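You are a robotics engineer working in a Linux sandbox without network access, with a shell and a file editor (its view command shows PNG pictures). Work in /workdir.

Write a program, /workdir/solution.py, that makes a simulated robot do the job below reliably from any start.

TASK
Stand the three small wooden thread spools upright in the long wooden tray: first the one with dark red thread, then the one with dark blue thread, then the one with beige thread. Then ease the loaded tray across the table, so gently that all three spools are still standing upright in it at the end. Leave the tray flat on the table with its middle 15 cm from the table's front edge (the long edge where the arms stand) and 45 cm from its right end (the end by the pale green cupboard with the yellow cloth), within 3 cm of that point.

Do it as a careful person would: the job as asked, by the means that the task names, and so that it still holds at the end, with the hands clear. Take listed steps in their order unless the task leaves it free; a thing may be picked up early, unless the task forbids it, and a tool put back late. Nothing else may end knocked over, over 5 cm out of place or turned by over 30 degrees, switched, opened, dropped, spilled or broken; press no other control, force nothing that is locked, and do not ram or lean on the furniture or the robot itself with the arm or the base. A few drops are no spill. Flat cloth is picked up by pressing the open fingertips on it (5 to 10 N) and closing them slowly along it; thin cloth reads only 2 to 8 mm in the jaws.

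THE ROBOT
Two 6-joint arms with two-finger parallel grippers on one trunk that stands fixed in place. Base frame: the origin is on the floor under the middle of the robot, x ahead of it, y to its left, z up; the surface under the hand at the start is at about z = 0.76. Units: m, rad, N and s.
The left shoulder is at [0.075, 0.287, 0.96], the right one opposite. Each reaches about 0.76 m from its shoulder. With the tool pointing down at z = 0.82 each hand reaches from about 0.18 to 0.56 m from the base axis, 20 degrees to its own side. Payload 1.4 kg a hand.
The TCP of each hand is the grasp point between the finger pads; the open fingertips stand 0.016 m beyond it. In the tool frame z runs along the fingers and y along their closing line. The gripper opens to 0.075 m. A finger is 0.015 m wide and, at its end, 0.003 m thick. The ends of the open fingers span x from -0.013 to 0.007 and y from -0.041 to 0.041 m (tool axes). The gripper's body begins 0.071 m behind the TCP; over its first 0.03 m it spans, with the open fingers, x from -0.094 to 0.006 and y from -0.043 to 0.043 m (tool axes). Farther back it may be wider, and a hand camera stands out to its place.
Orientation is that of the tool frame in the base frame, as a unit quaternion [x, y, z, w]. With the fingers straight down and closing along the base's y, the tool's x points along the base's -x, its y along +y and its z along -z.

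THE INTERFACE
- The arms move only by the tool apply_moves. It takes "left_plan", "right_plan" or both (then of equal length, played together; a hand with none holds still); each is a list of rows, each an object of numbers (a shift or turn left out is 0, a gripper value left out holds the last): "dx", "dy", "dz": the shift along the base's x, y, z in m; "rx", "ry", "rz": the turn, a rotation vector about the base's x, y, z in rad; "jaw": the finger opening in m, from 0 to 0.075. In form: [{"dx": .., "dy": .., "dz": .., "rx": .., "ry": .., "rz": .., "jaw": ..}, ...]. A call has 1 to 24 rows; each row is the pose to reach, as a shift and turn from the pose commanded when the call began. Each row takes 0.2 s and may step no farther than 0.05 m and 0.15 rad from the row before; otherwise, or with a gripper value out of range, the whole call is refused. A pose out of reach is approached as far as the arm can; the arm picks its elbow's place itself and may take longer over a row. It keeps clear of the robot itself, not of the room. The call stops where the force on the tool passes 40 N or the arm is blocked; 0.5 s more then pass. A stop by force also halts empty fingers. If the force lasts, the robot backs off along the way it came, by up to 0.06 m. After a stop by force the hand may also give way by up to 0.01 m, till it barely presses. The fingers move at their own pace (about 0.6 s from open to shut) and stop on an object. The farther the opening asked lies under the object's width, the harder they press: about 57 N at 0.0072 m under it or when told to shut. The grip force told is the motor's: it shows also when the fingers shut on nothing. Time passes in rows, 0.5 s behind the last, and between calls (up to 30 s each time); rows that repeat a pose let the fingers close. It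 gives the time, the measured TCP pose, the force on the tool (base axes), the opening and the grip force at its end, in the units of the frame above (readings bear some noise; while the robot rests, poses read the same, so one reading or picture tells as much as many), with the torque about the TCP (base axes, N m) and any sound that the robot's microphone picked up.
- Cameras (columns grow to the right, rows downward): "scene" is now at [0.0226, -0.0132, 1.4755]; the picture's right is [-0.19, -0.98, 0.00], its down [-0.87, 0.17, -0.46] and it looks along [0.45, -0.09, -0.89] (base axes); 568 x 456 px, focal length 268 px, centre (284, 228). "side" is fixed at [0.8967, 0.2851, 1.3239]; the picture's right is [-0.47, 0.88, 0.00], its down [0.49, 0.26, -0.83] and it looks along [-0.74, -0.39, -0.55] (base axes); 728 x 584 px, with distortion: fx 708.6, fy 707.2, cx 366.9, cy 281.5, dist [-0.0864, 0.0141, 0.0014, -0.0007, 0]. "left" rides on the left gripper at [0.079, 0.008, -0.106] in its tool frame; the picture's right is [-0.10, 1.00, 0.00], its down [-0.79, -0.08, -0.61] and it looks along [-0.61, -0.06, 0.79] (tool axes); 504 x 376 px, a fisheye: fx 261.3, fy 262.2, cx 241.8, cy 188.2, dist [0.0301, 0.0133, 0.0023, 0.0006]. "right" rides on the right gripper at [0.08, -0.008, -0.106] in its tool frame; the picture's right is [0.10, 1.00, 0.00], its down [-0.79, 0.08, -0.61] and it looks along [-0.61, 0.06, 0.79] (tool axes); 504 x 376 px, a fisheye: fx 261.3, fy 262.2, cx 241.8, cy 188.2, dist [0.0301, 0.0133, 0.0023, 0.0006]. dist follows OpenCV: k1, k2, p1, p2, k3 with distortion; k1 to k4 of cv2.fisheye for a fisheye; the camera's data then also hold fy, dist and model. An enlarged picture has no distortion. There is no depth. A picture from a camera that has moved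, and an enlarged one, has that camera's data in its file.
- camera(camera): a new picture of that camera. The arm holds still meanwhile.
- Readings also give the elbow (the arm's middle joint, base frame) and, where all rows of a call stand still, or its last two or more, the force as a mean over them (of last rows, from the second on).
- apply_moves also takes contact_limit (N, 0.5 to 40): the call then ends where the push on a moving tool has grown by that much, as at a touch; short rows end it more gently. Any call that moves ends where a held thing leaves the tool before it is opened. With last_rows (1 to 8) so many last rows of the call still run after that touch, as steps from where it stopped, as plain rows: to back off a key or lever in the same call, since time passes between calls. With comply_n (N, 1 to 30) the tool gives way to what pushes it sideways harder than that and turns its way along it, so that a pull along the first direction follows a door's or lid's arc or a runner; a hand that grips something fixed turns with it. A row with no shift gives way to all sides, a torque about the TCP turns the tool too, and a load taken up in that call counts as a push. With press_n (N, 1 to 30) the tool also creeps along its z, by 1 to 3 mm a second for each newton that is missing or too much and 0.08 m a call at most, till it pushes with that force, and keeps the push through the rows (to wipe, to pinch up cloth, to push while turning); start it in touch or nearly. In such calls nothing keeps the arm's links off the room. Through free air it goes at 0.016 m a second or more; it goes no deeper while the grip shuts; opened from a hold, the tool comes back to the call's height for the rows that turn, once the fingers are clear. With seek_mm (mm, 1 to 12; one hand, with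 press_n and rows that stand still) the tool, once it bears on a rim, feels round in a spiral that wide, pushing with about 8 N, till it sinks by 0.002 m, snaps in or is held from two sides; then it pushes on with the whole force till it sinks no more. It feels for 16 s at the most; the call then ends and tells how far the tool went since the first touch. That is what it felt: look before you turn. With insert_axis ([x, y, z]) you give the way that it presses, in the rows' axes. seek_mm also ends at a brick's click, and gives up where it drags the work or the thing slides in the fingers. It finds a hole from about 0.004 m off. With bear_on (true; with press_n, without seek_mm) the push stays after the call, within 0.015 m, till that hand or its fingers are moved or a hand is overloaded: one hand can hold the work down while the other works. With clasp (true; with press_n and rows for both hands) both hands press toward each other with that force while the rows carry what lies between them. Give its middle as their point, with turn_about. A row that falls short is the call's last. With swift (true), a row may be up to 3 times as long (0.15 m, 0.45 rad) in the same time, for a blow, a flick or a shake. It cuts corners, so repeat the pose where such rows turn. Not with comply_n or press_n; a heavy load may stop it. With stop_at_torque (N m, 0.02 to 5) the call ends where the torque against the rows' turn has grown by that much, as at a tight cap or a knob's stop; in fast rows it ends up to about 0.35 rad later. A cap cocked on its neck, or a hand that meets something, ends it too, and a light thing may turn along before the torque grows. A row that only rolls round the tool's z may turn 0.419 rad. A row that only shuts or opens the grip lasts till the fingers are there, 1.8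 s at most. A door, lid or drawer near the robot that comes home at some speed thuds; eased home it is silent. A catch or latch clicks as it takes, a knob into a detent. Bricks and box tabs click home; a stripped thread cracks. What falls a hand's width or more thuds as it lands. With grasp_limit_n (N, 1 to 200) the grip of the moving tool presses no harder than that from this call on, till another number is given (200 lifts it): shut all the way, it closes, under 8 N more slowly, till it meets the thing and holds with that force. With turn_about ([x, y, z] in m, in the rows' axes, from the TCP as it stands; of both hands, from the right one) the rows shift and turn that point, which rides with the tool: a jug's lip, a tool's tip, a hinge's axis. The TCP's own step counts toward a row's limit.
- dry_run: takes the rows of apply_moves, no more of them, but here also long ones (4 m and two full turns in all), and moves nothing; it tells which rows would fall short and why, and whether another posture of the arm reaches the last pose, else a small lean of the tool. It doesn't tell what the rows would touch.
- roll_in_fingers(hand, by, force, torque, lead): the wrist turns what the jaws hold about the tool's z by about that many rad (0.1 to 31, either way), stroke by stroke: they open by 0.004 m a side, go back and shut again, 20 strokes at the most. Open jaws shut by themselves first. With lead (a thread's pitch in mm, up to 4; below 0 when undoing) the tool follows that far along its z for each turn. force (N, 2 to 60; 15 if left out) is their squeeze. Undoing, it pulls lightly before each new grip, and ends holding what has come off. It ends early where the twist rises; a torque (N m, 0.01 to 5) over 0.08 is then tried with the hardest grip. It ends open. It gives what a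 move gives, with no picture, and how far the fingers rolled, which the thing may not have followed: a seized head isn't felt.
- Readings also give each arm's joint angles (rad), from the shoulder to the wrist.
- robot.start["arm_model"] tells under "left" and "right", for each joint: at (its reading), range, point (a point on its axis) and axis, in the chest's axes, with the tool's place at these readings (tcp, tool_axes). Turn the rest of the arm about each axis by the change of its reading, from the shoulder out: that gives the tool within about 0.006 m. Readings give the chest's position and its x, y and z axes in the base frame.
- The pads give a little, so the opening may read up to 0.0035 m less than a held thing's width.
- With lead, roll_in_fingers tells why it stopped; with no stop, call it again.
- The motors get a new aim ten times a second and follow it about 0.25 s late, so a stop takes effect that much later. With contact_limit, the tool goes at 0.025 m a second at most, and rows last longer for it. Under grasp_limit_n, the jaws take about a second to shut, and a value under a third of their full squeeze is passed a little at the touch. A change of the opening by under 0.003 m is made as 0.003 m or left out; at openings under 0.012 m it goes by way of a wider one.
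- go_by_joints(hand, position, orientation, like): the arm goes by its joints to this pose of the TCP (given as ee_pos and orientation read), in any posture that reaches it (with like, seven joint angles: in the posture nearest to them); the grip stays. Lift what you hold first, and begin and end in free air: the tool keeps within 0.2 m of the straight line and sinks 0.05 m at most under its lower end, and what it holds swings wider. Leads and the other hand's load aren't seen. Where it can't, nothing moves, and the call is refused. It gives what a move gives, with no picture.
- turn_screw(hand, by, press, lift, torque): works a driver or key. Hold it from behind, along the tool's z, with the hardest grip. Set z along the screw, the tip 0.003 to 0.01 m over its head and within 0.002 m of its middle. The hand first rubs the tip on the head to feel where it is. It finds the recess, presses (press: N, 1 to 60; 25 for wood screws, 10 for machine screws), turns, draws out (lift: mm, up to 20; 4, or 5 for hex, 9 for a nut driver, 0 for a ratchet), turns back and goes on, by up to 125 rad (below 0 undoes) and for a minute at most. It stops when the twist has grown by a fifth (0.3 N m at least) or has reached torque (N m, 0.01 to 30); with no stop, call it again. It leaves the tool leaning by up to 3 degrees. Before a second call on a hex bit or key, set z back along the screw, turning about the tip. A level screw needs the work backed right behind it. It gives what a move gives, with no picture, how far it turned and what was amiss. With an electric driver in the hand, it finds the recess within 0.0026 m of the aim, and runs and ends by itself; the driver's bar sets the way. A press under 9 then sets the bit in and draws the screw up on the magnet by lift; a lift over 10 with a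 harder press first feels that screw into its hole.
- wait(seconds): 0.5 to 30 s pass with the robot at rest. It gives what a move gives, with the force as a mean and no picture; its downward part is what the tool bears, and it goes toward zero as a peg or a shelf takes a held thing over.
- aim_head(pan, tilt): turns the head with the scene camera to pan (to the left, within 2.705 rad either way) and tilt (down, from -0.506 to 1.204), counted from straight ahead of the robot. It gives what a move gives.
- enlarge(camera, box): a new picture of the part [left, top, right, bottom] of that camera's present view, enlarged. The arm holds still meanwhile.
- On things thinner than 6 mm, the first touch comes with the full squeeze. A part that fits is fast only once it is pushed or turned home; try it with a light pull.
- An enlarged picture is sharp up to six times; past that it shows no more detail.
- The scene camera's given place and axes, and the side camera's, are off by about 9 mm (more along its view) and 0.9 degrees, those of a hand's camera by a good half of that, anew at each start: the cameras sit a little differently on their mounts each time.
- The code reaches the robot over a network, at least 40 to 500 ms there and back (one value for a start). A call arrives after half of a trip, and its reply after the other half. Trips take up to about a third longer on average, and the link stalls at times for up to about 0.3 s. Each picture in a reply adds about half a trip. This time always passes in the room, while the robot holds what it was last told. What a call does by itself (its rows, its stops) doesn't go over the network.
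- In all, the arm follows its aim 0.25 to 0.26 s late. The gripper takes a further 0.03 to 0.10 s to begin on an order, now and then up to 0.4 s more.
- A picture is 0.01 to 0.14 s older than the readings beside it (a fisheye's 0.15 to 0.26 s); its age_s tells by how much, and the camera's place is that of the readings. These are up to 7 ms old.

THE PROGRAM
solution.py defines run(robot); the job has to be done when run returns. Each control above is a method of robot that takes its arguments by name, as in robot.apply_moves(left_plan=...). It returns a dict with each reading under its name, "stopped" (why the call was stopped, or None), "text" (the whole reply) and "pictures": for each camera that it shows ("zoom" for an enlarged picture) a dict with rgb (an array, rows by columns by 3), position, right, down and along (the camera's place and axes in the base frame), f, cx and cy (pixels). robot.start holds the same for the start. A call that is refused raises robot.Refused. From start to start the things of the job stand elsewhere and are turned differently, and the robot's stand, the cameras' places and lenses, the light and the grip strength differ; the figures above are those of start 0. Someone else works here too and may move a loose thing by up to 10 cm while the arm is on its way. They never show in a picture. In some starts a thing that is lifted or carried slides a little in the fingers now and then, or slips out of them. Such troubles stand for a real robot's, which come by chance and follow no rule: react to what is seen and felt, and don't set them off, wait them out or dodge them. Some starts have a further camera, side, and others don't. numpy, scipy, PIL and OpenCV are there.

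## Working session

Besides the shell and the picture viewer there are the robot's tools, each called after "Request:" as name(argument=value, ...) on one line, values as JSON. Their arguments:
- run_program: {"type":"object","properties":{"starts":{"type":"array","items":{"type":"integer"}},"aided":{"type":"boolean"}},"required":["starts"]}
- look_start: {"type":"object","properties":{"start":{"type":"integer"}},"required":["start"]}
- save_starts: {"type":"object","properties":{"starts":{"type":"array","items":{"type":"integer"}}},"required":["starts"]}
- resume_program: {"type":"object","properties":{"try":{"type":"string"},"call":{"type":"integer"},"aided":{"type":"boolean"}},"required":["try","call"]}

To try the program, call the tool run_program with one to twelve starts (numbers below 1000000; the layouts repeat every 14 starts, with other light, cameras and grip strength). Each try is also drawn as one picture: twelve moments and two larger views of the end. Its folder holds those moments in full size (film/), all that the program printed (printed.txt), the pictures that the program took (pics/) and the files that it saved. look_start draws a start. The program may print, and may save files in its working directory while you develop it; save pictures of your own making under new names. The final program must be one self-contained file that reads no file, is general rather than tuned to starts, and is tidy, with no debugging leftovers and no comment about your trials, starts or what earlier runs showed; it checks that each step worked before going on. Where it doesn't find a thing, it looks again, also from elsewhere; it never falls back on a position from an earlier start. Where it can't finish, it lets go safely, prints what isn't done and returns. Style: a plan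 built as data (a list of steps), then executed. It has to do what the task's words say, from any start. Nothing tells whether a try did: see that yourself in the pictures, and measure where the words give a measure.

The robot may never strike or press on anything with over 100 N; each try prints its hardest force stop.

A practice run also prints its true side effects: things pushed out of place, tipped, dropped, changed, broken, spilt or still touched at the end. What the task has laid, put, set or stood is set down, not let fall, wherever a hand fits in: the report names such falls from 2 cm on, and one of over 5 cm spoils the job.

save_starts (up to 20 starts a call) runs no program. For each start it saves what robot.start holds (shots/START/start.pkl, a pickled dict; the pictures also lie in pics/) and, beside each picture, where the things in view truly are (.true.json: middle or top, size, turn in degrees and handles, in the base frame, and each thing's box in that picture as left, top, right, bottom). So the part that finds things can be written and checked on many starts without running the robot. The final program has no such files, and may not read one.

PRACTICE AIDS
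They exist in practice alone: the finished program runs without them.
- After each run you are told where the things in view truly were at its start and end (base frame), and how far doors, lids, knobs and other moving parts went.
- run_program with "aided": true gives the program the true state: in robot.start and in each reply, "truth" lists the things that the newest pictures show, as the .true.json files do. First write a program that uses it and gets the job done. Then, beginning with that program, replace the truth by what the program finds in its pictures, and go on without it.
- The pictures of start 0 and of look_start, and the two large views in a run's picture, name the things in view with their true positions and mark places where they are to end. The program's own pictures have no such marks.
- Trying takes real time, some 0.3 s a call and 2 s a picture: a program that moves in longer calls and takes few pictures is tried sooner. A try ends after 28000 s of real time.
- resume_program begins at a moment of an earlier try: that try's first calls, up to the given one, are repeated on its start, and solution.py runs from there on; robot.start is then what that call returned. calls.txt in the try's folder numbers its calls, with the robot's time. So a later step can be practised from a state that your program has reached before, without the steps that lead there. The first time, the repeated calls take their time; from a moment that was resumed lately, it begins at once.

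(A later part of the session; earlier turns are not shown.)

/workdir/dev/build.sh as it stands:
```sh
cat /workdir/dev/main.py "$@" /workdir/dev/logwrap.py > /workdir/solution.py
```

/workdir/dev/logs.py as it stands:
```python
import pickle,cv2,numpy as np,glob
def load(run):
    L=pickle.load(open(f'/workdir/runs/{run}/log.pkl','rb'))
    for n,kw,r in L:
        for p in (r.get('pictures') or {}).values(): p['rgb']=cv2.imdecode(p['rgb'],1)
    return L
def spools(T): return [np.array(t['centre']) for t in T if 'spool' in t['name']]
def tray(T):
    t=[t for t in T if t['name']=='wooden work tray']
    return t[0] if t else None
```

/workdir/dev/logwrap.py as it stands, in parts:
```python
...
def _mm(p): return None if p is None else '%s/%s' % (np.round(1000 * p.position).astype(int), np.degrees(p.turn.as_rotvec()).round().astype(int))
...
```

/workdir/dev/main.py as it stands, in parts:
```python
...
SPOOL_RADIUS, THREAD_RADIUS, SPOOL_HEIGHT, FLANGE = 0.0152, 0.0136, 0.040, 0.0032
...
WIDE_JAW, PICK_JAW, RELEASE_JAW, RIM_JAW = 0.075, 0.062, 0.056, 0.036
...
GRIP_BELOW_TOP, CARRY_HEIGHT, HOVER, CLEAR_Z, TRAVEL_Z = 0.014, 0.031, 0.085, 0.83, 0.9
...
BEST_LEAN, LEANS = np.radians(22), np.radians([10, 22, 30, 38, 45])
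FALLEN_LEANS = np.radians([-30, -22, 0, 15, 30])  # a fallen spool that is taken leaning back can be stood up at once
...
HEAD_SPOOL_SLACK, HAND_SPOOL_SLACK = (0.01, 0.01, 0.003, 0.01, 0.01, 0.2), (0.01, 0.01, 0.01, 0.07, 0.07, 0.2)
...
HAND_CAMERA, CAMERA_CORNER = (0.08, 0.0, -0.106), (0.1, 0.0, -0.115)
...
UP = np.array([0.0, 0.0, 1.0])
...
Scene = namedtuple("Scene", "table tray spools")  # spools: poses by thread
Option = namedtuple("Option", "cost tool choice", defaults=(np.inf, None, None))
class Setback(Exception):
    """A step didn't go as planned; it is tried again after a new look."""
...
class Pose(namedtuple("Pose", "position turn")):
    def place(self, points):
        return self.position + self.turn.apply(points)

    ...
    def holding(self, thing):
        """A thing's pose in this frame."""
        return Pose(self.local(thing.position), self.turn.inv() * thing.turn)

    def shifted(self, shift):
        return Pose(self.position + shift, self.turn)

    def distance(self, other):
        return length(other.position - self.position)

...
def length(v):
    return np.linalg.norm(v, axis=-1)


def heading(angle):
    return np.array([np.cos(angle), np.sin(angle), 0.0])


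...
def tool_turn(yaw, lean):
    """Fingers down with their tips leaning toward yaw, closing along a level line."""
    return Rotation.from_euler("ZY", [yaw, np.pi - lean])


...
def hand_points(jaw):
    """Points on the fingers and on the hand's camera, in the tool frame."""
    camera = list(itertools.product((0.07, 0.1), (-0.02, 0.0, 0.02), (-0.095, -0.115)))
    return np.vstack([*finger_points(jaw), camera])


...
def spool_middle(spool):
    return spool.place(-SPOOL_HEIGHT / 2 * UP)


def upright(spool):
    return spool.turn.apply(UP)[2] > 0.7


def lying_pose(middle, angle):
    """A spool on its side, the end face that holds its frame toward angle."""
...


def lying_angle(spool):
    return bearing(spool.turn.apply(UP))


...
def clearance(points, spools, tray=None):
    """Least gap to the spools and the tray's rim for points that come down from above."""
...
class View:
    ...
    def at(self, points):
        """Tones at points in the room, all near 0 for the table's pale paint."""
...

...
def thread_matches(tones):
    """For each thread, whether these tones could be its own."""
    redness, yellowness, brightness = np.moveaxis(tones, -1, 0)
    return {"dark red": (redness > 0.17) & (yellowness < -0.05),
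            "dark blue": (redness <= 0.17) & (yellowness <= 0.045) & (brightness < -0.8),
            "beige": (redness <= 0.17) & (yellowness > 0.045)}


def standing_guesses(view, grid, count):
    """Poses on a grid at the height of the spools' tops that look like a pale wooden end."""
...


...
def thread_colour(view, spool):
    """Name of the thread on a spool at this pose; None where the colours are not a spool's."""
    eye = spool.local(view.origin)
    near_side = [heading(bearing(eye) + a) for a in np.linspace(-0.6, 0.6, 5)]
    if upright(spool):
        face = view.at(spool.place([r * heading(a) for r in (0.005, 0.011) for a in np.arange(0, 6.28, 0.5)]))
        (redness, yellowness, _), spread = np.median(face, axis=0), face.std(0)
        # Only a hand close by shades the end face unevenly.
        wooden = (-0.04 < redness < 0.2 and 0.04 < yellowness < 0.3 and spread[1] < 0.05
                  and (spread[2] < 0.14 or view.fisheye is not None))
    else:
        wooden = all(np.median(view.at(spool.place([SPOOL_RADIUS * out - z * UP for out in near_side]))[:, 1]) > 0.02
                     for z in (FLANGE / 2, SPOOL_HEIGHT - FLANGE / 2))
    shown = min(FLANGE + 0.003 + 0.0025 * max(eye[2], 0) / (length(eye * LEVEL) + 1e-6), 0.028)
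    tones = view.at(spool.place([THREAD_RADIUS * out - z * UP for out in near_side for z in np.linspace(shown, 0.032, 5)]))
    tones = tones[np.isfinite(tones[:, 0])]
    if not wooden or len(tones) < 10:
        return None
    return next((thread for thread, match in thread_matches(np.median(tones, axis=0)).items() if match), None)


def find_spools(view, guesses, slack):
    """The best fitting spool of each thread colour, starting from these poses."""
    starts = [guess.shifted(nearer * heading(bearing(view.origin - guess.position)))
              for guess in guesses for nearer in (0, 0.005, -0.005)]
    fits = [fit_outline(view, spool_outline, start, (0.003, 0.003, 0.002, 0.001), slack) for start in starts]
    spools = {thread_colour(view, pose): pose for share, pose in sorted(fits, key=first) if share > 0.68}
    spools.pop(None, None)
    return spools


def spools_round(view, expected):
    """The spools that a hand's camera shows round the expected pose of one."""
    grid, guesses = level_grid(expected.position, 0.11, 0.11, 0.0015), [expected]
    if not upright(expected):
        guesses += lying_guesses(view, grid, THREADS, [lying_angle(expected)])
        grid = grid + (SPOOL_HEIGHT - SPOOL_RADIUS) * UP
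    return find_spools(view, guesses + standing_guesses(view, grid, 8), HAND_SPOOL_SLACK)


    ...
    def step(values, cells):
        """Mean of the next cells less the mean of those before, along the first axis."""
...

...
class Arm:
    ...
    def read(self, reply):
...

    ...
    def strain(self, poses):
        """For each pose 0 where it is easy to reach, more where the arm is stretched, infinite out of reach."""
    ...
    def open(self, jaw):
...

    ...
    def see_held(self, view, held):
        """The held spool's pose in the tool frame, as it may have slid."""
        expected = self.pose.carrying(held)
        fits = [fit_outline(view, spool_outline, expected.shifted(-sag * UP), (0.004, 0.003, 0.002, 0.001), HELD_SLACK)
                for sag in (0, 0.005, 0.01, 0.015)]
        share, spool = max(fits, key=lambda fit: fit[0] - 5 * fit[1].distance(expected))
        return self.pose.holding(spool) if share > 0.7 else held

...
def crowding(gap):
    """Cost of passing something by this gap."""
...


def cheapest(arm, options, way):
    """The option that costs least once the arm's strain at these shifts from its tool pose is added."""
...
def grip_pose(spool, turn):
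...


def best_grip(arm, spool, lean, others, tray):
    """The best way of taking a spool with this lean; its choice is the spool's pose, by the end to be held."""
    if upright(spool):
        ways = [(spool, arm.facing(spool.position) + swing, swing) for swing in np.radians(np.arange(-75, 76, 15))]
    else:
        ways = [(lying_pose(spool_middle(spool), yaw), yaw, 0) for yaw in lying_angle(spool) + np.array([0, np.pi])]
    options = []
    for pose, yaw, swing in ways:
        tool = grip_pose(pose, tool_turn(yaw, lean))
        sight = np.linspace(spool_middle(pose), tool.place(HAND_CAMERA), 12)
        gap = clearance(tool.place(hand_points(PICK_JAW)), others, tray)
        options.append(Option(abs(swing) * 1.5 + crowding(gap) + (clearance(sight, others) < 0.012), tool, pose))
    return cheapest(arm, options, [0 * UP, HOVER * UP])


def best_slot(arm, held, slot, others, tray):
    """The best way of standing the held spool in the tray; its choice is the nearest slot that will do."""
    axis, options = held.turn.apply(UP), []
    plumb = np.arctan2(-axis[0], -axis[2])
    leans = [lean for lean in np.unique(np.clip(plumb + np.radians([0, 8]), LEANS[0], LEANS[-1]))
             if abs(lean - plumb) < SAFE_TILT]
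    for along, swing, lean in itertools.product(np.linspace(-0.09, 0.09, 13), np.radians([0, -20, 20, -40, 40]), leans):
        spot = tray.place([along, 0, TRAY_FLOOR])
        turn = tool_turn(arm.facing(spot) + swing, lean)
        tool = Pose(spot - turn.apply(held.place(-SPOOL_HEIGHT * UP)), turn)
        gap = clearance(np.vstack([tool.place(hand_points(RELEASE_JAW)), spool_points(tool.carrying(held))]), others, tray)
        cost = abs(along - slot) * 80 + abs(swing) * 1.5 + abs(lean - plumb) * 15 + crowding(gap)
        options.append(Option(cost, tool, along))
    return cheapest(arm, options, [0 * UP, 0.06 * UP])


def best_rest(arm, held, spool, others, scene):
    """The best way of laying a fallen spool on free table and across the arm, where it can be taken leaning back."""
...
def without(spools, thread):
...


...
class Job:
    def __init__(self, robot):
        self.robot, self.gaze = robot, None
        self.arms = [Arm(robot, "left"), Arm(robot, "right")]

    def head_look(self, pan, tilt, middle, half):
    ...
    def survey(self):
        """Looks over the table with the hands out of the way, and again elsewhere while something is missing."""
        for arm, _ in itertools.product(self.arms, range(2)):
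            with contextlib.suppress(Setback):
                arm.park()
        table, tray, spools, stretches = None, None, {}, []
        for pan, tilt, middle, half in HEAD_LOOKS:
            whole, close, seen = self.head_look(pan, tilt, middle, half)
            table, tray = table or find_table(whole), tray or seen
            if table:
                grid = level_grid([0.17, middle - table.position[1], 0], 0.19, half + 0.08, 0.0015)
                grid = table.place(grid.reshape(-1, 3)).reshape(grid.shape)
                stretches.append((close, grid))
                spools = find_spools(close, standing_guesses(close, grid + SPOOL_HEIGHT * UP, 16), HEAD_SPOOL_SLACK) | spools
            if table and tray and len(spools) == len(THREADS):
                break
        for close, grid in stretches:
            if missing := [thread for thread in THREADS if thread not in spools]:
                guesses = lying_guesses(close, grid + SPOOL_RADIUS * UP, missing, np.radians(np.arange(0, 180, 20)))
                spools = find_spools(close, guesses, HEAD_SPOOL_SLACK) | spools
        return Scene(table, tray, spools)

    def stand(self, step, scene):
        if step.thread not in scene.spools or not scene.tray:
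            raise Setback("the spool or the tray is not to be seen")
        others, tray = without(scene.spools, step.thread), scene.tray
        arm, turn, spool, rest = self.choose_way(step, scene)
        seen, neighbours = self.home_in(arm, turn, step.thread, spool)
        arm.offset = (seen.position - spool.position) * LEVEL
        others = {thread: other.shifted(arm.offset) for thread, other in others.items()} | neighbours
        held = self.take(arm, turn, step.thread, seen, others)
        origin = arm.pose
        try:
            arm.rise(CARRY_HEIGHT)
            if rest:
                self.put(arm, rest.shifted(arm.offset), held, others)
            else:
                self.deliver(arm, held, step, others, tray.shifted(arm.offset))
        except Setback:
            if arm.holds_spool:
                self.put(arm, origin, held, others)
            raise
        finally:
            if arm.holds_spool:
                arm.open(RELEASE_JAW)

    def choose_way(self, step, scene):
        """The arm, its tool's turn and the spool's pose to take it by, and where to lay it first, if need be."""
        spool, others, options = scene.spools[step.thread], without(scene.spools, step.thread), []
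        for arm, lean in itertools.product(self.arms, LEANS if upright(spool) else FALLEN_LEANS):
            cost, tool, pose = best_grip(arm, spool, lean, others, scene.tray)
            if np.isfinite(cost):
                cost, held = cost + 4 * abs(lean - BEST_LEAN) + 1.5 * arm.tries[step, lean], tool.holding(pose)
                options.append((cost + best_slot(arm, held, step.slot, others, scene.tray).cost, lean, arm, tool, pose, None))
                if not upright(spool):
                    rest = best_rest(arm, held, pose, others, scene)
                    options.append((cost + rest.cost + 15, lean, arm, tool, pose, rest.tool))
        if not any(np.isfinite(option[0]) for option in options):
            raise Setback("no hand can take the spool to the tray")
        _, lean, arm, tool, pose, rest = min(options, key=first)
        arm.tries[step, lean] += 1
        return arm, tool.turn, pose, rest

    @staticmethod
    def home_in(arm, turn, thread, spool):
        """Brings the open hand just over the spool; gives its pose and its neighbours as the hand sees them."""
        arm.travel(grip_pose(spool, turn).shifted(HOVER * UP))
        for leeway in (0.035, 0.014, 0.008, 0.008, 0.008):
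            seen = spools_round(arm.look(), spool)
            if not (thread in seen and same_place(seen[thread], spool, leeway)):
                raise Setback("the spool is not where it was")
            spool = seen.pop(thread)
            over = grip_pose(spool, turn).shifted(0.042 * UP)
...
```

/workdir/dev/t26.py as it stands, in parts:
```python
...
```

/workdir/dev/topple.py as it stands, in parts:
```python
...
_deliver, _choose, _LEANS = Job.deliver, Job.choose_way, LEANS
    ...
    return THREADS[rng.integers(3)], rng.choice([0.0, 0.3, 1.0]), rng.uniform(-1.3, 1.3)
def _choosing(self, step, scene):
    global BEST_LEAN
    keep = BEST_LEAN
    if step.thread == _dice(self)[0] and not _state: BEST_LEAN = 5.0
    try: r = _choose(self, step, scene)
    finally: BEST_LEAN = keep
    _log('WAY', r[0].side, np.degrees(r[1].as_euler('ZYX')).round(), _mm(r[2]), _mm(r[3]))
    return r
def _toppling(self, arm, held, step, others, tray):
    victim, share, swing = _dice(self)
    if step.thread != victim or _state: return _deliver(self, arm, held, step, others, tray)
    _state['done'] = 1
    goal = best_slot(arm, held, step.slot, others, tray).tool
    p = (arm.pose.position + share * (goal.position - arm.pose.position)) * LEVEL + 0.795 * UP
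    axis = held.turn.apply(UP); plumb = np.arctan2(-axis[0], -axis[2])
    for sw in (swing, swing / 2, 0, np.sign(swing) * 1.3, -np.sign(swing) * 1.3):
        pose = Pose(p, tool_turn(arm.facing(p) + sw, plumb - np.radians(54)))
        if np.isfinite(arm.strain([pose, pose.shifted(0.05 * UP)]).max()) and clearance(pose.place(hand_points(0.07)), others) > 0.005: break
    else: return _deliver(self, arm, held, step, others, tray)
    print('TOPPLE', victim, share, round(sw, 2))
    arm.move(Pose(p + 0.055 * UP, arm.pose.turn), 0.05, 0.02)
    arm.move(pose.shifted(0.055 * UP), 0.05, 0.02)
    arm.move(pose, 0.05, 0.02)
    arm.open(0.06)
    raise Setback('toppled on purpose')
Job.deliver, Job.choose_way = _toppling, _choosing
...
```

```bash
cd /workdir/dev; python3 - <<'EOF'
s=open('main.py').read()
def rep(a,b,n=1):
    global s
    assert s.count(a)==n,(a,s.count(a))
    s=s.replace(a,b)
def between(a,b,new):
    global s
    i=s.index(a); j=s.index(b,i); s=s[:i]+new+s[j:]
rep('''    return {"dark red": (redness > 0.17) & (yellowness < -0.05),
            "dark blue": (redness <= 0.17) & (yellowness <= 0.045) & (brightness < -0.8),
            "beige": (redness <= 0.17) & (yellowness > 0.045)}''','''    return {"dark red": (redness > 0.13) & (yellowness < -0.08),
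            "dark blue": (redness < 0.13) & (yellowness < 0.045) & (brightness < -0.8),
            "beige": (redness < 0.19) & (yellowness > 0.045)}''')
rep('''    if upright(spool):
        face = view.at''','''    if upright(spool) and eye[2] > 0.25 * length(eye):
        face = view.at''')
rep('''        wooden = all(np.median(view.at(spool.place([SPOOL_RADIUS * out - z * UP for out in near_side]))[:, 1]) > 0.02
                     for z in (FLANGE / 2, SPOOL_HEIGHT - FLANGE / 2))
''','''        wooden = all(view.at(spool.place([SPOOL_RADIUS * out - z * UP for out in near_side]))[:, 1].max() > 0.03
                     for z in (FLANGE / 2, SPOOL_HEIGHT - FLANGE / 2))
''')
rep('''def find_spools(view, guesses, slack):''','''def near_to(expected):
    """A ranking of fits by their share and their nearness to the expected pose."""
    return lambda fit: fit[0] - 4 * fit[1].distance(expected)


def find_spools(view, guesses, slack, ranking=first):''')
rep('sorted(fits, key=first) if share > 0.68','sorted(fits, key=ranking) if share > 0.68')
rep('standing_guesses(view, grid, 8), HAND_SPOOL_SLACK)','standing_guesses(view, grid, 8), HAND_SPOOL_SLACK, near_to(expected))')
rep('max(fits, key=lambda fit: fit[0] - 5 * fit[1].distance(expected))','max(fits, key=near_to(expected))')
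between('def best_grip','def best_slot','''def best_grip(arm, spool, lean, others, tray):
    """The best way of taking a spool with this lean."""
    facing, options = arm.facing(spool.position), []
    if upright(spool):
        ways = [(facing + swing, 1.5 * abs(swing)) for swing in np.radians(np.arange(-75, 76, 15))]
    else:
        ways = [(lying_angle(spool), 0), (lying_angle(spool) + np.pi, 1)]
    for yaw, cost in ways:
        tool = grip_pose(spool, tool_turn(yaw, lean))
        sight = np.linspace(spool_middle(spool), tool.place(HAND_CAMERA), 12)
        gap = clearance(tool.place(hand_points(PICK_JAW)), others, tray)
        options.append(Option(cost + crowding(gap) + (clearance(sight, others) < 0.012), tool))
    return cheapest(arm, options, [0 * UP, HOVER * UP])


''')
rep('''                spools = find_spools(close, guesses, HEAD_SPOOL_SLACK) | spools
        return Scene(table, tray, spools)
''','''                spools = find_spools(close, guesses, HEAD_SPOOL_SLACK) | spools
        for thread, spool in spools.items():
            if not upright(spool):
                # Its ends look alike, but a spool topples over its foot, so its top is the end that went farther.
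                middle, angle = spool_middle(spool), lying_angle(spool)
                backward = heading(angle) @ (middle - self.feet.get(thread, middle)) < 0
                spools[thread] = lying_pose(middle, angle + np.pi * backward)
            self.feet[thread] = spool_foot(spools[thread])
        return Scene(table, tray, spools)
''')
rep('''        self.robot, self.gaze = robot, None
''','''        self.robot, self.gaze = robot, None
        self.feet = {}  # where each spool's lower end was last
''')
rep('''def upright(spool):''','''def spool_foot(spool):
    return spool.place(-SPOOL_HEIGHT * UP)


def upright(spool):''')
rep('turn.apply(held.place(-SPOOL_HEIGHT * UP))','turn.apply(spool_foot(held))')
rep('''        finally:
            if arm.holds_spool:
                arm.open(RELEASE_JAW)
''','''        finally:
            self.feet[step.thread] = arm.pose.place(spool_foot(held)) - arm.offset
            if arm.holds_spool:
                arm.open(RELEASE_JAW)
''')
rep('''        others, tray = without(scene.spools, step.thread), scene.tray
        arm, turn, spool, rest = self.choose_way(step, scene)
''','''        spool, others, tray = scene.spools[step.thread], without(scene.spools, step.thread), scene.tray
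        arm, turn, rest = self.choose_way(step, spool, others, scene)
''')
between('    def choose_way','    @staticmethod\n    def home_in','''    def choose_way(self, step, spool, others, scene):
        """The arm and its tool's turn for taking the spool, and the tool's pose for laying it down first, if need be."""
        ways = []
        for arm, lean in itertools.product(self.arms, LEANS if upright(spool) else FALLEN_LEANS):
            cost, tool, _ = best_grip(arm, spool, lean, others, scene.tray)
            if np.isfinite(cost):
                cost, held = cost + 4 * abs(lean - BEST_LEAN) + 1.5 * arm.tries[step, lean], tool.holding(spool)
                ways.append((cost + best_slot(arm, held, step.slot, others, scene.tray).cost, arm, lean, tool, None))
                if not upright(spool):
                    rest = best_rest(arm, held, spool, others, scene)
                    ways.append((cost + rest.cost + 15, arm, lean, tool, rest.tool))
        if not any(np.isfinite(way[0]) for way in ways):
            raise Setback("no hand can take the spool to the tray")
        _, arm, lean, tool, rest = min(ways, key=first)
        arm.tries[step, lean] += 1
        return arm, tool.turn, rest

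''')
open('main.py','w').write(s)

t=open('topple.py').read()
t=t.replace("def _choosing(self, step, scene):","def _choosing(self, step, *a):").replace("_choose(self, step, scene)","_choose(self, step, *a)").replace("_mm(r[2]), _mm(r[3]))","_mm(a[0]), _mm(r[2]))")
t=t.replace("    else: return _deliver(self, arm, held, step, others, tray)\n","""    else:
        sw = 9; p = p + 0.012 * UP
        for s2, sgn in itertools.product((swing / 2, 0), (np.sign(swing), -np.sign(swing))):
            yaw = arm.facing(p) + s2
            pose = Pose(p, Rotation.from_rotvec(sgn * np.radians(68) * heading(yaw)) * tool_turn(yaw, plumb))
            if np.isfinite(arm.strain([pose, pose.shifted(0.05 * UP)]).max()): break
        else: return _deliver(self, arm, held, step, others, tray)
""").replace("    arm.open(0.06)\n","    arm.open(0.06 if sw != 9 else 0.045)\n")
open('topple.py','w').write(t)
EOF
sh build.sh topple.py; python3 t25.py 012 013 015 2>/dev/null; python3 t26.py | grep -v "^ *\[\|None \[.*\] \[.* 0\.[3-9].*\] \[.*\] \[.*\] \[" | cut -c1-150 | awk '{ if ($5 ~ /^d[0-9]$|^d[12][0-9]$/ || $7 != "None") print }'
```

```text
546 498 targets 346 low share targets [('012_start39', 81, np.float64(0.42)), ('012_start39', 84, np.float64(0.44)), ('012_start39', 89, np.float64(0.
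012_start29 56 1 0.79 d15 h800 None [ 0.19  0.21 -1.05] [0.03 0.03 0.1 ] [-0.14 -0.23 -1.85] [165. 144. 119.] [ -94. -132.   20.]
012_start38 98 2 0.98 d5 h894 None [ 0.1   0.18 -0.26] [0.02 0.01 0.1 ] [ 0.05  0.12 -0.81] [200. 182. 161.] [-107.  -67.  112.]
013_start42 59 0 0.83 d100 h814 dark blue [ 0.06  0.11 -1.49] [0.02 0.05 0.08] [-0.07 -0.16 -1.94] [195. 165. 134.] [-172.   20.   94.]
013_start45 10 1 0.98 d107 h830 dark red [ 0.07  0.12 -0.15] [0.02 0.02 0.07] [ 0.52 -0.49 -1.69] [217. 209. 198.] [-66. 121.  96.]
013_start45 16 1 0.96 d43 h877 dark red [ 0.06  0.1  -0.07] [0.02 0.02 0.07] [ 0.34 -0.31 -1.4 ] [179. 172. 161.] [-87.  83. 120.]
013_start45 19 1 0.94 d52 h828 dark red [ 0.06  0.12 -0.15] [0.02 0.02 0.07] [ 0.54 -0.5  -1.72] [182. 175. 166.] [-94.  68.  78.]
013_start45 23 1 0.92 d56 h787 dark red [ 0.05  0.11 -0.38] [0.02 0.01 0.12] [ 0.71 -0.63 -1.92] [172. 165. 155.] [-97.  68.  42.]
015_start2 22 1 0.82 d58 h825 beige [ 0.07  0.14 -0.25] [0.02 0.02 0.07] [ 0.09  0.14 -0.33] [151. 139. 125.] [-58. 145.  75.]
015_start2 25 1 0.89 d57 h820 beige [ 0.07  0.14 -0.24] [0.02 0.01 0.06] [ 0.08  0.13 -0.37] [162. 149. 136.] [-59. 149.  76.]
015_start3 51 1 0.86 d12 h797 None [ 0.14  0.14 -1.06] [0.03 0.04 0.14] [-0.15 -0.2  -1.87] [188. 174. 160.] [-103. -131.   17.]
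015_start7 44 1 0.97 d20 h875 None [ 0.05  0.13 -0.09] [0.01 0.02 0.06] [-0.11 -0.09 -1.39] [167. 169. 158.] [-99.  55.  94.]
015_start7 131 0 0.98 d89 h869 dark blue [ 0.05  0.18 -0.07] [0.02 0.02 0.07] [ 0.11 -0.13 -0.8 ] [152. 152. 140.] [ 30. -71. 186.]
0 154
1 162
2 182
```

Request:
run_program(starts=[1,2,3,5,7,8,9,11], aided=true)

```text
start 1: the program ran to its end; ended at 279 s after 247 calls; force stops 0; side effects: thread tipped; thread tipped; picture: runs/016_start1/film.png
truly, at the start (base frame, m): wooden thread spool middle [0.409, 0.246, 0.78], turned 172.0 degrees; work tray top [0.547, 0.036, 0.764], turned -90.0 degrees; wooden thread spool middle [0.415, 0.131, 0.78], turned 51.0 degrees; wooden thread spool middle [0.388, -0.044, 0.78], turned 125.0 degrees; wooden work tray middle [0.547, 0.036, 0.767], turned -90.0 degrees; craft table front strip top [0.45, 0.25, 0.76], turned -90.0 degrees; ochre-inked charm middle [0.661, 0.247, 0.764], turned -52.0 degrees; navy backing disc middle [0.662, 0.109, 0.761], turned -90.0 degrees; flat glue brush middle [0.658, -0.085, 0.764], turned 73.0 degrees; ink-stained scrap paper middle [0.703, 0.165, 0.76], its own corners [[0.63, 0.248, 0.76], [0.629, 0.082, 0.763], [0.775, 0.082, 0.76], [0.776, 0.247, 0.763]], 100% lying open
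truly, at the end (base frame, m): wooden thread spool middle [0.538, 0.123, 0.784], turned 113.0 degrees; work tray top [0.543, 0.049, 0.764], turned -90.0 degrees; wooden thread spool middle [0.413, 0.132, 0.776], turned 161.0 degrees; wooden thread spool middle [0.388, -0.044, 0.78], turned 125.0 degrees; wooden work tray middle [0.543, 0.049, 0.767], turned -90.0 degrees; craft table front strip top [0.45, 0.25, 0.76], turned -90.0 degrees
truly, parts that move: punch drawer slides from 0 (shut) to 135 (open) mm: 0 at the start, 0 to 0 on the way, 0 at the end; punch lever turns from -18 (shut) to 8 (open) degrees: -18 at the start, -18 to -18 on the way, -18 at the end; punch ram slides from -18 (shut) to 8 (open) mm: -17.6 at the start, -17.6 to -17.6 on the way, -17.6 at the end
Stand(thread='dark red', slot=0.075): the spool is not where it was; looking again
TOPPLE dark blue 1.0 9
Stand(thread='dark blue', slot=0.0): the left hand doesn't get where it should; looking again
Stand(thread='dark blue', slot=0.0): no hand can take the spool to the tray; looking again
Stand(thread='dark blue', slot=0.0): no hand can take the spool to the tray; looking again
Stand(thread='dark blue', slot=0.0): no hand can take the spool to the tray; looking again
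Not done: [Stand(thread='dark blue', slot=0.0), Stand(thread='beige', slot=-0.075)]

start 2: the program ran to its end; ended at 299 s after 213 calls; force stops 0; side effects: none; picture: runs/016_start2/film.png
truly, at the start (base frame, m): wooden thread spool middle [0.323, 0.188, 0.78], turned 76.0 degrees; work tray top [0.436, 0.096, 0.764], turned -90.0 degrees; wooden thread spool middle [0.319, 0.072, 0.78], turned -39.0 degrees; wooden thread spool middle [0.401, -0.132, 0.78], turned -91.0 degrees; wooden work tray middle [0.436, 0.096, 0.767], turned -90.0 degrees; craft table front strip top [0.4, 0.3, 0.76], turned -90.0 degrees; ochre-inked charm middle [0.611, 0.297, 0.764], turned -52.0 degrees; navy backing disc middle [0.612, 0.16, 0.761], turned -90.0 degrees; ink-stained scrap paper middle [0.653, 0.215, 0.76], its own corners [[0.58, 0.298, 0.76], [0.579, 0.132, 0.763], [0.725, 0.132, 0.76], [0.726, 0.298, 0.763]], 100% lying open; flat glue brush middle [0.608, -0.035, 0.764], turned 73.0 degrees
truly, at the end (base frame, m): wooden thread spool middle [0.437, 0.171, 0.784], turned 84.0 degrees; work tray top [0.436, 0.096, 0.764], turned -90.0 degrees; wooden thread spool middle [0.44, 0.083, 0.784], turned -62.0 degrees; wooden thread spool middle [0.435, 0.026, 0.784], turned -75.0 degrees; wooden work tray middle [0.436, 0.096, 0.767], turned -90.0 degrees; craft table front strip top [0.4, 0.3, 0.76], turned -90.0 degrees
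truly, parts that move: heat tool switch slides from 0 (shut) to 10 (open) mm: 0 at the start, 0 to 0 on the way, 0 at the end
TOPPLE dark blue 0.0 -1.02
Stand(thread='dark blue', slot=0.0): toppled on purpose; looking again
Done: the spools stand in the tray, and the tray is in its place.

start 3: the program ran to its end; ended at 309 s after 226 calls; force stops 0; side effects: thread tipped; wooden thread spool was let fall 3 cm into its place; picture: runs/016_start3/film.png
truly, at the start (base frame, m): wooden thread spool middle [0.387, 0.186, 0.78], turned -170.0 degrees; work tray top [0.549, 0.027, 0.764], turned -90.0 degrees; wooden thread spool middle [0.395, 0.071, 0.78], turned -143.0 degrees; wooden thread spool middle [0.336, -0.149, 0.78], turned 81.0 degrees; wooden work tray middle [0.549, 0.027, 0.767], turned -90.0 degrees; craft table front strip top [0.45, 0.25, 0.76], turned -90.0 degrees; flat glue brush middle [0.658, -0.085, 0.764], turned 73.0 degrees; navy backing disc middle [0.662, 0.11, 0.761], turned -90.0 degrees; ochre-inked charm middle [0.661, 0.247, 0.764], turned -52.0 degrees; ink-stained scrap paper middle [0.703, 0.165, 0.76], its own corners [[0.63, 0.248, 0.76], [0.629, 0.082, 0.763], [0.775, 0.082, 0.76], [0.776, 0.248, 0.763]], 100% lying open; felt-faced presser middle [0.73, -0.135, 0.792], turned -90.0 degrees
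truly, at the end (base frame, m): wooden thread spool middle [0.549, 0.104, 0.784], turned -156.0 degrees; work tray top [0.547, 0.027, 0.764], turned -90.0 degrees; wooden thread spool middle [0.557, 0.033, 0.784], turned -159.0 degrees; wooden thread spool middle [0.52, -0.07, 0.78], turned 90.0 degrees; wooden work tray middle [0.547, 0.027, 0.767], turned -90.0 degrees; craft table front strip top [0.45, 0.25, 0.76], turned -90.0 degrees
truly, parts that move: heat tool switch slides from 0 (shut) to 10 (open) mm: 0 at the start, 0 to 0 on the way, 0 at the end
Stand(thread='dark red', slot=0.075): the spool is not where it was; looking again
TOPPLE beige 1.0 9
Stand(thread='beige', slot=-0.075): toppled on purpose; looking again
Stand(thread='beige', slot=-0.075): the spool slipped out; looking again
Stand(thread='beige', slot=-0.075): no hand can take the spool to the tray; looking again
Stand(thread='beige', slot=-0.075): no hand can take the spool to the tray; looking again
Stand(thread='beige', slot=-0.075): no hand can take the spool to the tray; looking again
Not done: [Stand(thread='beige', slot=-0.075)]

start 5: the program ran to its end; ended at 348 s after 230 calls; force stops 0; side effects: none; picture: runs/016_start5/film.png
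truly, at the start (base frame, m): wooden thread spool middle [0.302, 0.109, 0.78], turned 1.0 degrees; work tray top [0.483, 0.059, 0.764], turned -90.0 degrees; wooden thread spool middle [0.352, -0.021, 0.78], turned 16.0 degrees; wooden thread spool middle [0.381, -0.152, 0.78], turned 156.0 degrees; wooden work tray middle [0.483, 0.059, 0.767], turned -90.0 degrees; craft table front strip top [0.4, 0.25, 0.76], turned -90.0 degrees; navy backing disc middle [0.612, 0.109, 0.761], turned -90.0 degrees; ochre-inked charm middle [0.611, 0.247, 0.764], turned -52.0 degrees; ink-stained scrap paper middle [0.653, 0.165, 0.76], its own corners [[0.58, 0.248, 0.76], [0.579, 0.082, 0.763], [0.725, 0.082, 0.76], [0.726, 0.248, 0.763]], 100% lying open; flat glue brush middle [0.608, -0.085, 0.764], turned 73.0 degrees; heat tool switch middle [0.63, -0.355, 0.814], slid to 0.0 (shut 0.0, open 0.01); craft heat tool middle [0.63, -0.331, 0.786], turned -90.0 degrees; felt-faced presser middle [0.68, -0.135, 0.792], turned -90.0 degrees
truly, at the end (base frame, m): wooden thread spool middle [0.491, 0.131, 0.784], turned 20.0 degrees; work tray top [0.483, 0.059, 0.764], turned -90.0 degrees; wooden thread spool middle [0.469, 0.063, 0.784], turned 61.0 degrees; wooden thread spool middle [0.486, -0.014, 0.784], turned 170.0 degrees; wooden work tray middle [0.483, 0.059, 0.767], turned -90.0 degrees; craft table front strip top [0.4, 0.25, 0.76], turned -90.0 degrees
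truly, parts that move: heat tool switch slides from 0 (shut) to 10 (open) mm: 0 at the start, 0 to 0 on the way, 0 at the end
Stand(thread='dark blue', slot=0.0): the spool is not where it was; looking again
TOPPLE dark blue 1.0 1.3
Stand(thread='dark blue', slot=0.0): toppled on purpose; looking again
Done: the spools stand in the tray, and the tray is in its place.

start 7: the program ran to its end; ended at 328 s after 207 calls; force stops 0; side effects: none; picture: runs/016_start7/film.png
truly, at the start (base frame, m): wooden thread spool middle [0.317, 0.289, 0.78], turned 35.0 degrees; work tray top [0.495, 0.135, 0.764], turned -90.0 degrees; wooden thread spool middle [0.328, 0.16, 0.78], turned 24.0 degrees; wooden thread spool middle [0.299, 0.016, 0.78], turned 128.0 degrees; wooden work tray middle [0.495, 0.135, 0.767], turned -90.0 degrees; craft table front strip top [0.4, 0.3, 0.76], turned -90.0 degrees; flat glue brush middle [0.608, -0.035, 0.764], turned 73.0 degrees; ochre-inked charm middle [0.611, 0.297, 0.764], turned -52.0 degrees; navy backing disc middle [0.612, 0.159, 0.761], turned -90.0 degrees; ink-stained scrap paper middle [0.653, 0.215, 0.76], its own corners [[0.58, 0.298, 0.76], [0.58, 0.132, 0.763], [0.725, 0.132, 0.76], [0.726, 0.298, 0.763]], 100% lying open; felt-faced presser middle [0.68, -0.085, 0.792], turned -90.0 degrees
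truly, at the end (base frame, m): wooden thread spool middle [0.5, 0.209, 0.784], turned 30.0 degrees; work tray top [0.496, 0.135, 0.764], turned -90.0 degrees; wooden thread spool middle [0.492, 0.142, 0.784], turned 8.0 degrees; wooden thread spool middle [0.499, 0.059, 0.784], turned 149.0 degrees; wooden work tray middle [0.496, 0.135, 0.767], turned -90.0 degrees; craft table front strip top [0.4, 0.3, 0.76], turned -90.0 degrees
truly, parts that move: heat tool switch slides from 0 (shut) to 10 (open) mm: 0 at the start, 0 to 0 on the way, 0 at the end
TOPPLE dark blue 1.0 1.3
Stand(thread='dark blue', slot=0.0): toppled on purpose; looking again
Done: the spools stand in the tray, and the tray is in its place.

start 8: the program ran to its end; ended at 316 s after 238 calls; force stops 0; side effects: none; picture: runs/016_start8/film.png
truly, at the start (base frame, m): wooden thread spool middle [0.297, 0.216, 0.78], turned -106.0 degrees; work tray top [0.474, 0.08, 0.764], turned -90.0 degrees; wooden thread spool middle [0.372, 0.107, 0.78], turned 70.0 degrees; wooden thread spool middle [0.337, 0.044, 0.78], turned -137.0 degrees; wooden work tray middle [0.474, 0.08, 0.767], turned -90.0 degrees; craft table front strip top [0.4, 0.25, 0.76], turned -90.0 degrees; ochre-inked charm middle [0.611, 0.247, 0.764], turned -52.0 degrees; navy backing disc middle [0.612, 0.109, 0.761], turned -90.0 degrees; ink-stained scrap paper middle [0.653, 0.165, 0.76], its own corners [[0.58, 0.248, 0.76], [0.579, 0.082, 0.763], [0.725, 0.082, 0.76], [0.726, 0.248, 0.763]], 100% lying open; finished flower charm middle [0.693, 0.321, 0.764], turned -62.0 degrees; flat glue brush middle [0.608, -0.085, 0.764], turned 73.0 degrees
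truly, at the end (base frame, m): wooden thread spool middle [0.408, 0.179, 0.784], turned -100.0 degrees; work tray top [0.383, 0.109, 0.764], turned -109.0 degrees; wooden thread spool middle [0.387, 0.107, 0.784], turned -129.0 degrees; wooden thread spool middle [0.341, 0.048, 0.784], turned -142.0 degrees; wooden work tray middle [0.383, 0.109, 0.767], turned -109.0 degrees; craft table front strip top [0.4, 0.25, 0.76], turned -90.0 degrees
truly, parts that move: punch drawer slides from 0 (shut) to 135 (open) mm: 0 at the start, 0 to 0 on the way, 0 at the end; punch lever turns from -18 (shut) to 8 (open) degrees: -18 at the start, -18 to -18 on the way, -18 at the end; punch ram slides from -18 (shut) to 8 (open) mm: -17.6 at the start, -17.6 to -17.6 on the way, -17.6 at the end
TOPPLE beige 1.0 9
Stand(thread='beige', slot=-0.075): the right hand doesn't get where it should; looking again
Stand(thread='dark blue', slot=0.0): the spool is not where it was; looking again
Done: the spools stand in the tray, and the tray is in its place.

start 9: the program ran to its end; ended at 226 s after 163 calls; force stops 0; side effects: none; picture: runs/016_start9/film.png
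truly, at the start (base frame, m): wooden thread spool middle [0.322, 0.127, 0.78], turned 20.0 degrees; work tray top [0.508, -0.05, 0.764], turned -90.0 degrees; wooden thread spool middle [0.34, 0.002, 0.78], turned 10.0 degrees; wooden thread spool middle [0.312, -0.182, 0.78], turned 158.0 degrees; wooden work tray middle [0.508, -0.05, 0.767], turned -90.0 degrees; craft table front strip top [0.4, 0.2, 0.76], turned -90.0 degrees; flat glue brush middle [0.608, -0.135, 0.764], turned 73.0 degrees; felt-faced presser middle [0.68, -0.185, 0.792], turned -90.0 degrees; craft heat tool middle [0.63, -0.381, 0.786], turned -90.0 degrees; navy backing disc middle [0.612, 0.059, 0.761], turned -90.0 degrees; lid middle [0.725, -0.105, 0.83], turned -90.0 degrees; ochre-inked charm middle [0.611, 0.197, 0.764], turned -52.0 degrees; rose pendant middle [0.719, -0.27, 0.761], turned -82.0 degrees; decoupage glue jar middle [0.725, -0.105, 0.796], turned -90.0 degrees
truly, at the end (base frame, m): wooden thread spool middle [0.503, 0.03, 0.784], turned 19.0 degrees; work tray top [0.508, -0.05, 0.764], turned -90.0 degrees; wooden thread spool middle [0.51, -0.052, 0.784], turned -12.0 degrees; wooden thread spool middle [0.511, -0.126, 0.784], turned 117.0 degrees; wooden work tray middle [0.508, -0.05, 0.767], turned -90.0 degrees; craft table front strip top [0.4, 0.2, 0.76], turned -90.0 degrees
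truly, parts that move: heat tool switch slides from 0 (shut) to 10 (open) mm: 0 at the start, 0 to 0 on the way, 0 at the end
TOPPLE dark red 0.0 9
Stand(thread='dark red', slot=0.075): the right hand doesn't get where it should; looking again
Done: the spools stand in the tray, and the tray is in its place.

start 11: the program ran to its end; ended at 350 s after 249 calls; force stops 0; side effects: none; picture: runs/016_start11/film.png
truly, at the start (base frame, m): wooden thread spool middle [0.443, 0.229, 0.78], turned -118.0 degrees; work tray top [0.542, 0.081, 0.764], turned -90.0 degrees; wooden thread spool middle [0.401, 0.038, 0.78], turned 106.0 degrees; wooden thread spool middle [0.384, -0.032, 0.78], turned -95.0 degrees; wooden work tray middle [0.542, 0.081, 0.767], turned -90.0 degrees; craft table front strip top [0.5, 0.25, 0.76], turned -90.0 degrees; flat glue brush middle [0.708, -0.085, 0.764], turned 73.0 degrees
truly, at the end (base frame, m): wooden thread spool middle [0.544, 0.158, 0.784], turned -123.0 degrees; work tray top [0.542, 0.081, 0.764], turned -90.0 degrees; wooden thread spool middle [0.537, 0.072, 0.784], turned 113.0 degrees; wooden thread spool middle [0.54, 0.011, 0.784], turned -99.0 degrees; wooden work tray middle [0.542, 0.081, 0.767], turned -90.0 degrees; craft table front strip top [0.5, 0.25, 0.76], turned -90.0 degrees
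truly, parts that move: heat tool switch slides from 0 (shut) to 10 (open) mm: 0 at the start, 0 to 0 on the way, 0 at the end
TOPPLE dark blue 0.3 -1.3
Stand(thread='dark blue', slot=0.0): toppled on purpose; looking again
Done: the spools stand in the tray, and the tray is in its place.
```

```bash
cd /workdir/runs; for s in 1 3; do echo == $s; n=$(grep -n "PRINT TOPPLE" 016_start$s/out.txt | head -1 | cut -d: -f1); tail -n +$n 016_start$s/out.txt | grep "PRINT\|WAY\|see_held\|touch_down\|[tf]t truth\|find_spools.* 7[67][0-9]\]" | head -24 | cut -c1-150 | uniq; done
```

```text
== 1
PRINT TOPPLE dark blue 1.0 9
PRINT Stand(thread='dark blue', slot=0.0): the left hand doesn't get where it should; looking again
    find_spools {'dark red': '[540 136 775]/[-67  71  67]', 'dark blue': '[516  64 776]/[-80  61  80]'} [1.0, 1.0, 1.0, 1.0, 0.99]
WAY left [ -93.  -30. -180.] [540 136 775]/[-67  71  67] None
108 left truth [543 126 780] [524  57 780] [388 -44 780] [542  50 767]
    find_spools {'dark blue': '[528  76 771]/[-68  71  67]', 'dark red': '[545 146 772]/[-66  71  66]'} [0.89, 0.76, 0.76, 0.75, 0.75]
112 left truth [543 126 780] [524  57 780] [388 -44 780] [542  50 767]
    find_spools {'dark blue': '[526  75 769]/[-75  65  75]', 'dark red': '[545 149 771]/[-70  69  70]'} [1.0, 1.0, 0.97, 0.81, 0.77]
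116 left truth [543 126 780] [524  57 780] [388 -44 780] [542  50 767]
    find_spools {'dark red': '[543 148 771]/[-71  67  72]'} [0.99, 0.97, 0.95, 0.83, 0.8]
121 left truth [545 126 812] [524  57 780] [388 -44 780] [542  50 767]
    see_held [-16   0   1]/[  -4 -121   -6] -> [-15   2   2]/[  -5 -123   -6] [0.85, 0.64]
127 left truth [541 137 800] [524  57 780] [388 -44 780] [542  50 767]
    see_held [-15   2   2]/[  -5 -123   -6] -> [-12   0   4]/[  -3 -123   -1] [0.84, 0.78]
129 left truth [536 123 814] [524  57 780] [388 -44 780] [542  50 767]
    see_held [-12   0   4]/[  -3 -123   -1] -> [-12   0   4]/[  -3 -122    0] [0.84, 0.55]
    touch_down goal [536 116 810]/[ 25 133 -10] reached [541 114 805]/[ 25 132 -11]
    find_spools {'dark blue': '[516  63 776]/[-81  61  81]'} [0.97, 0.96, 0.96, 0.96, 0.9]
PRINT Stand(thread='dark blue', slot=0.0): no hand can take the spool to the tray; looking again
    find_spools {'dark blue': '[516  63 776]/[-81  61  81]'} [0.98, 0.98, 0.97, 0.97, 0.96]
PRINT Stand(thread='dark blue', slot=0.0): no hand can take the spool to the tray; looking again
    find_spools {'dark blue': '[515  63 776]/[-81  61  81]'} [0.98, 0.97, 0.96, 0.94, 0.93]
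PRINT Stand(thread='dark blue', slot=0.0): no hand can take the spool to the tray; looking again
    find_spools {'dark blue': '[517  63 775]/[-80  62  80]'} [0.97, 0.96, 0.96, 0.95, 0.93]
== 3
PRINT TOPPLE beige 1.0 9
PRINT Stand(thread='beige', slot=-0.075): toppled on purpose; looking again
    find_spools {'beige': '[539 -83 775]/[-2 90  2]'} [0.98, 0.91, 0.91, 0.86, 0.85]
WAY right [-178.   30. -180.] [499 -85 775]/[ 126    3 -126] [427 -89 784]/[-148   68   40]
    find_spools {'beige': '[509 -84 777]/[ 124    8 -122]'} [0.92, 0.84, 0.78, 0.76, 0.73]
    find_spools {'beige': '[511 -85 778]/[ 122    7 -126]'} [0.85, 0.85, 0.82, 0.81, 0.78]
PRINT Stand(thread='beige', slot=-0.075): the spool slipped out; looking again
    find_spools {'beige': '[543 -67 775]/[ 0 90  0]'} [0.96, 0.96, 0.95, 0.92, 0.82]
PRINT Stand(thread='beige', slot=-0.075): no hand can take the spool to the tray; looking again
    find_spools {'beige': '[538 -67 775]/[ 1 90 -1]'} [0.99, 0.99, 0.88, 0.8, 0.78]
PRINT Stand(thread='beige', slot=-0.075): no hand can take the spool to the tray; looking again
    find_spools {'beige': '[538 -67 775]/[ 0 90  0]'} [0.96, 0.95, 0.94, 0.8, 0.74]
PRINT Stand(thread='beige', slot=-0.075): no hand can take the spool to the tray; looking again
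    find_spools {'beige': '[537 -67 775]/[ 1 90 -1]'} [0.96, 0.96, 0.96, 0.88, 0.88]
PRINT Not done: [Stand(thread='beige', slot=-0.075)]
```

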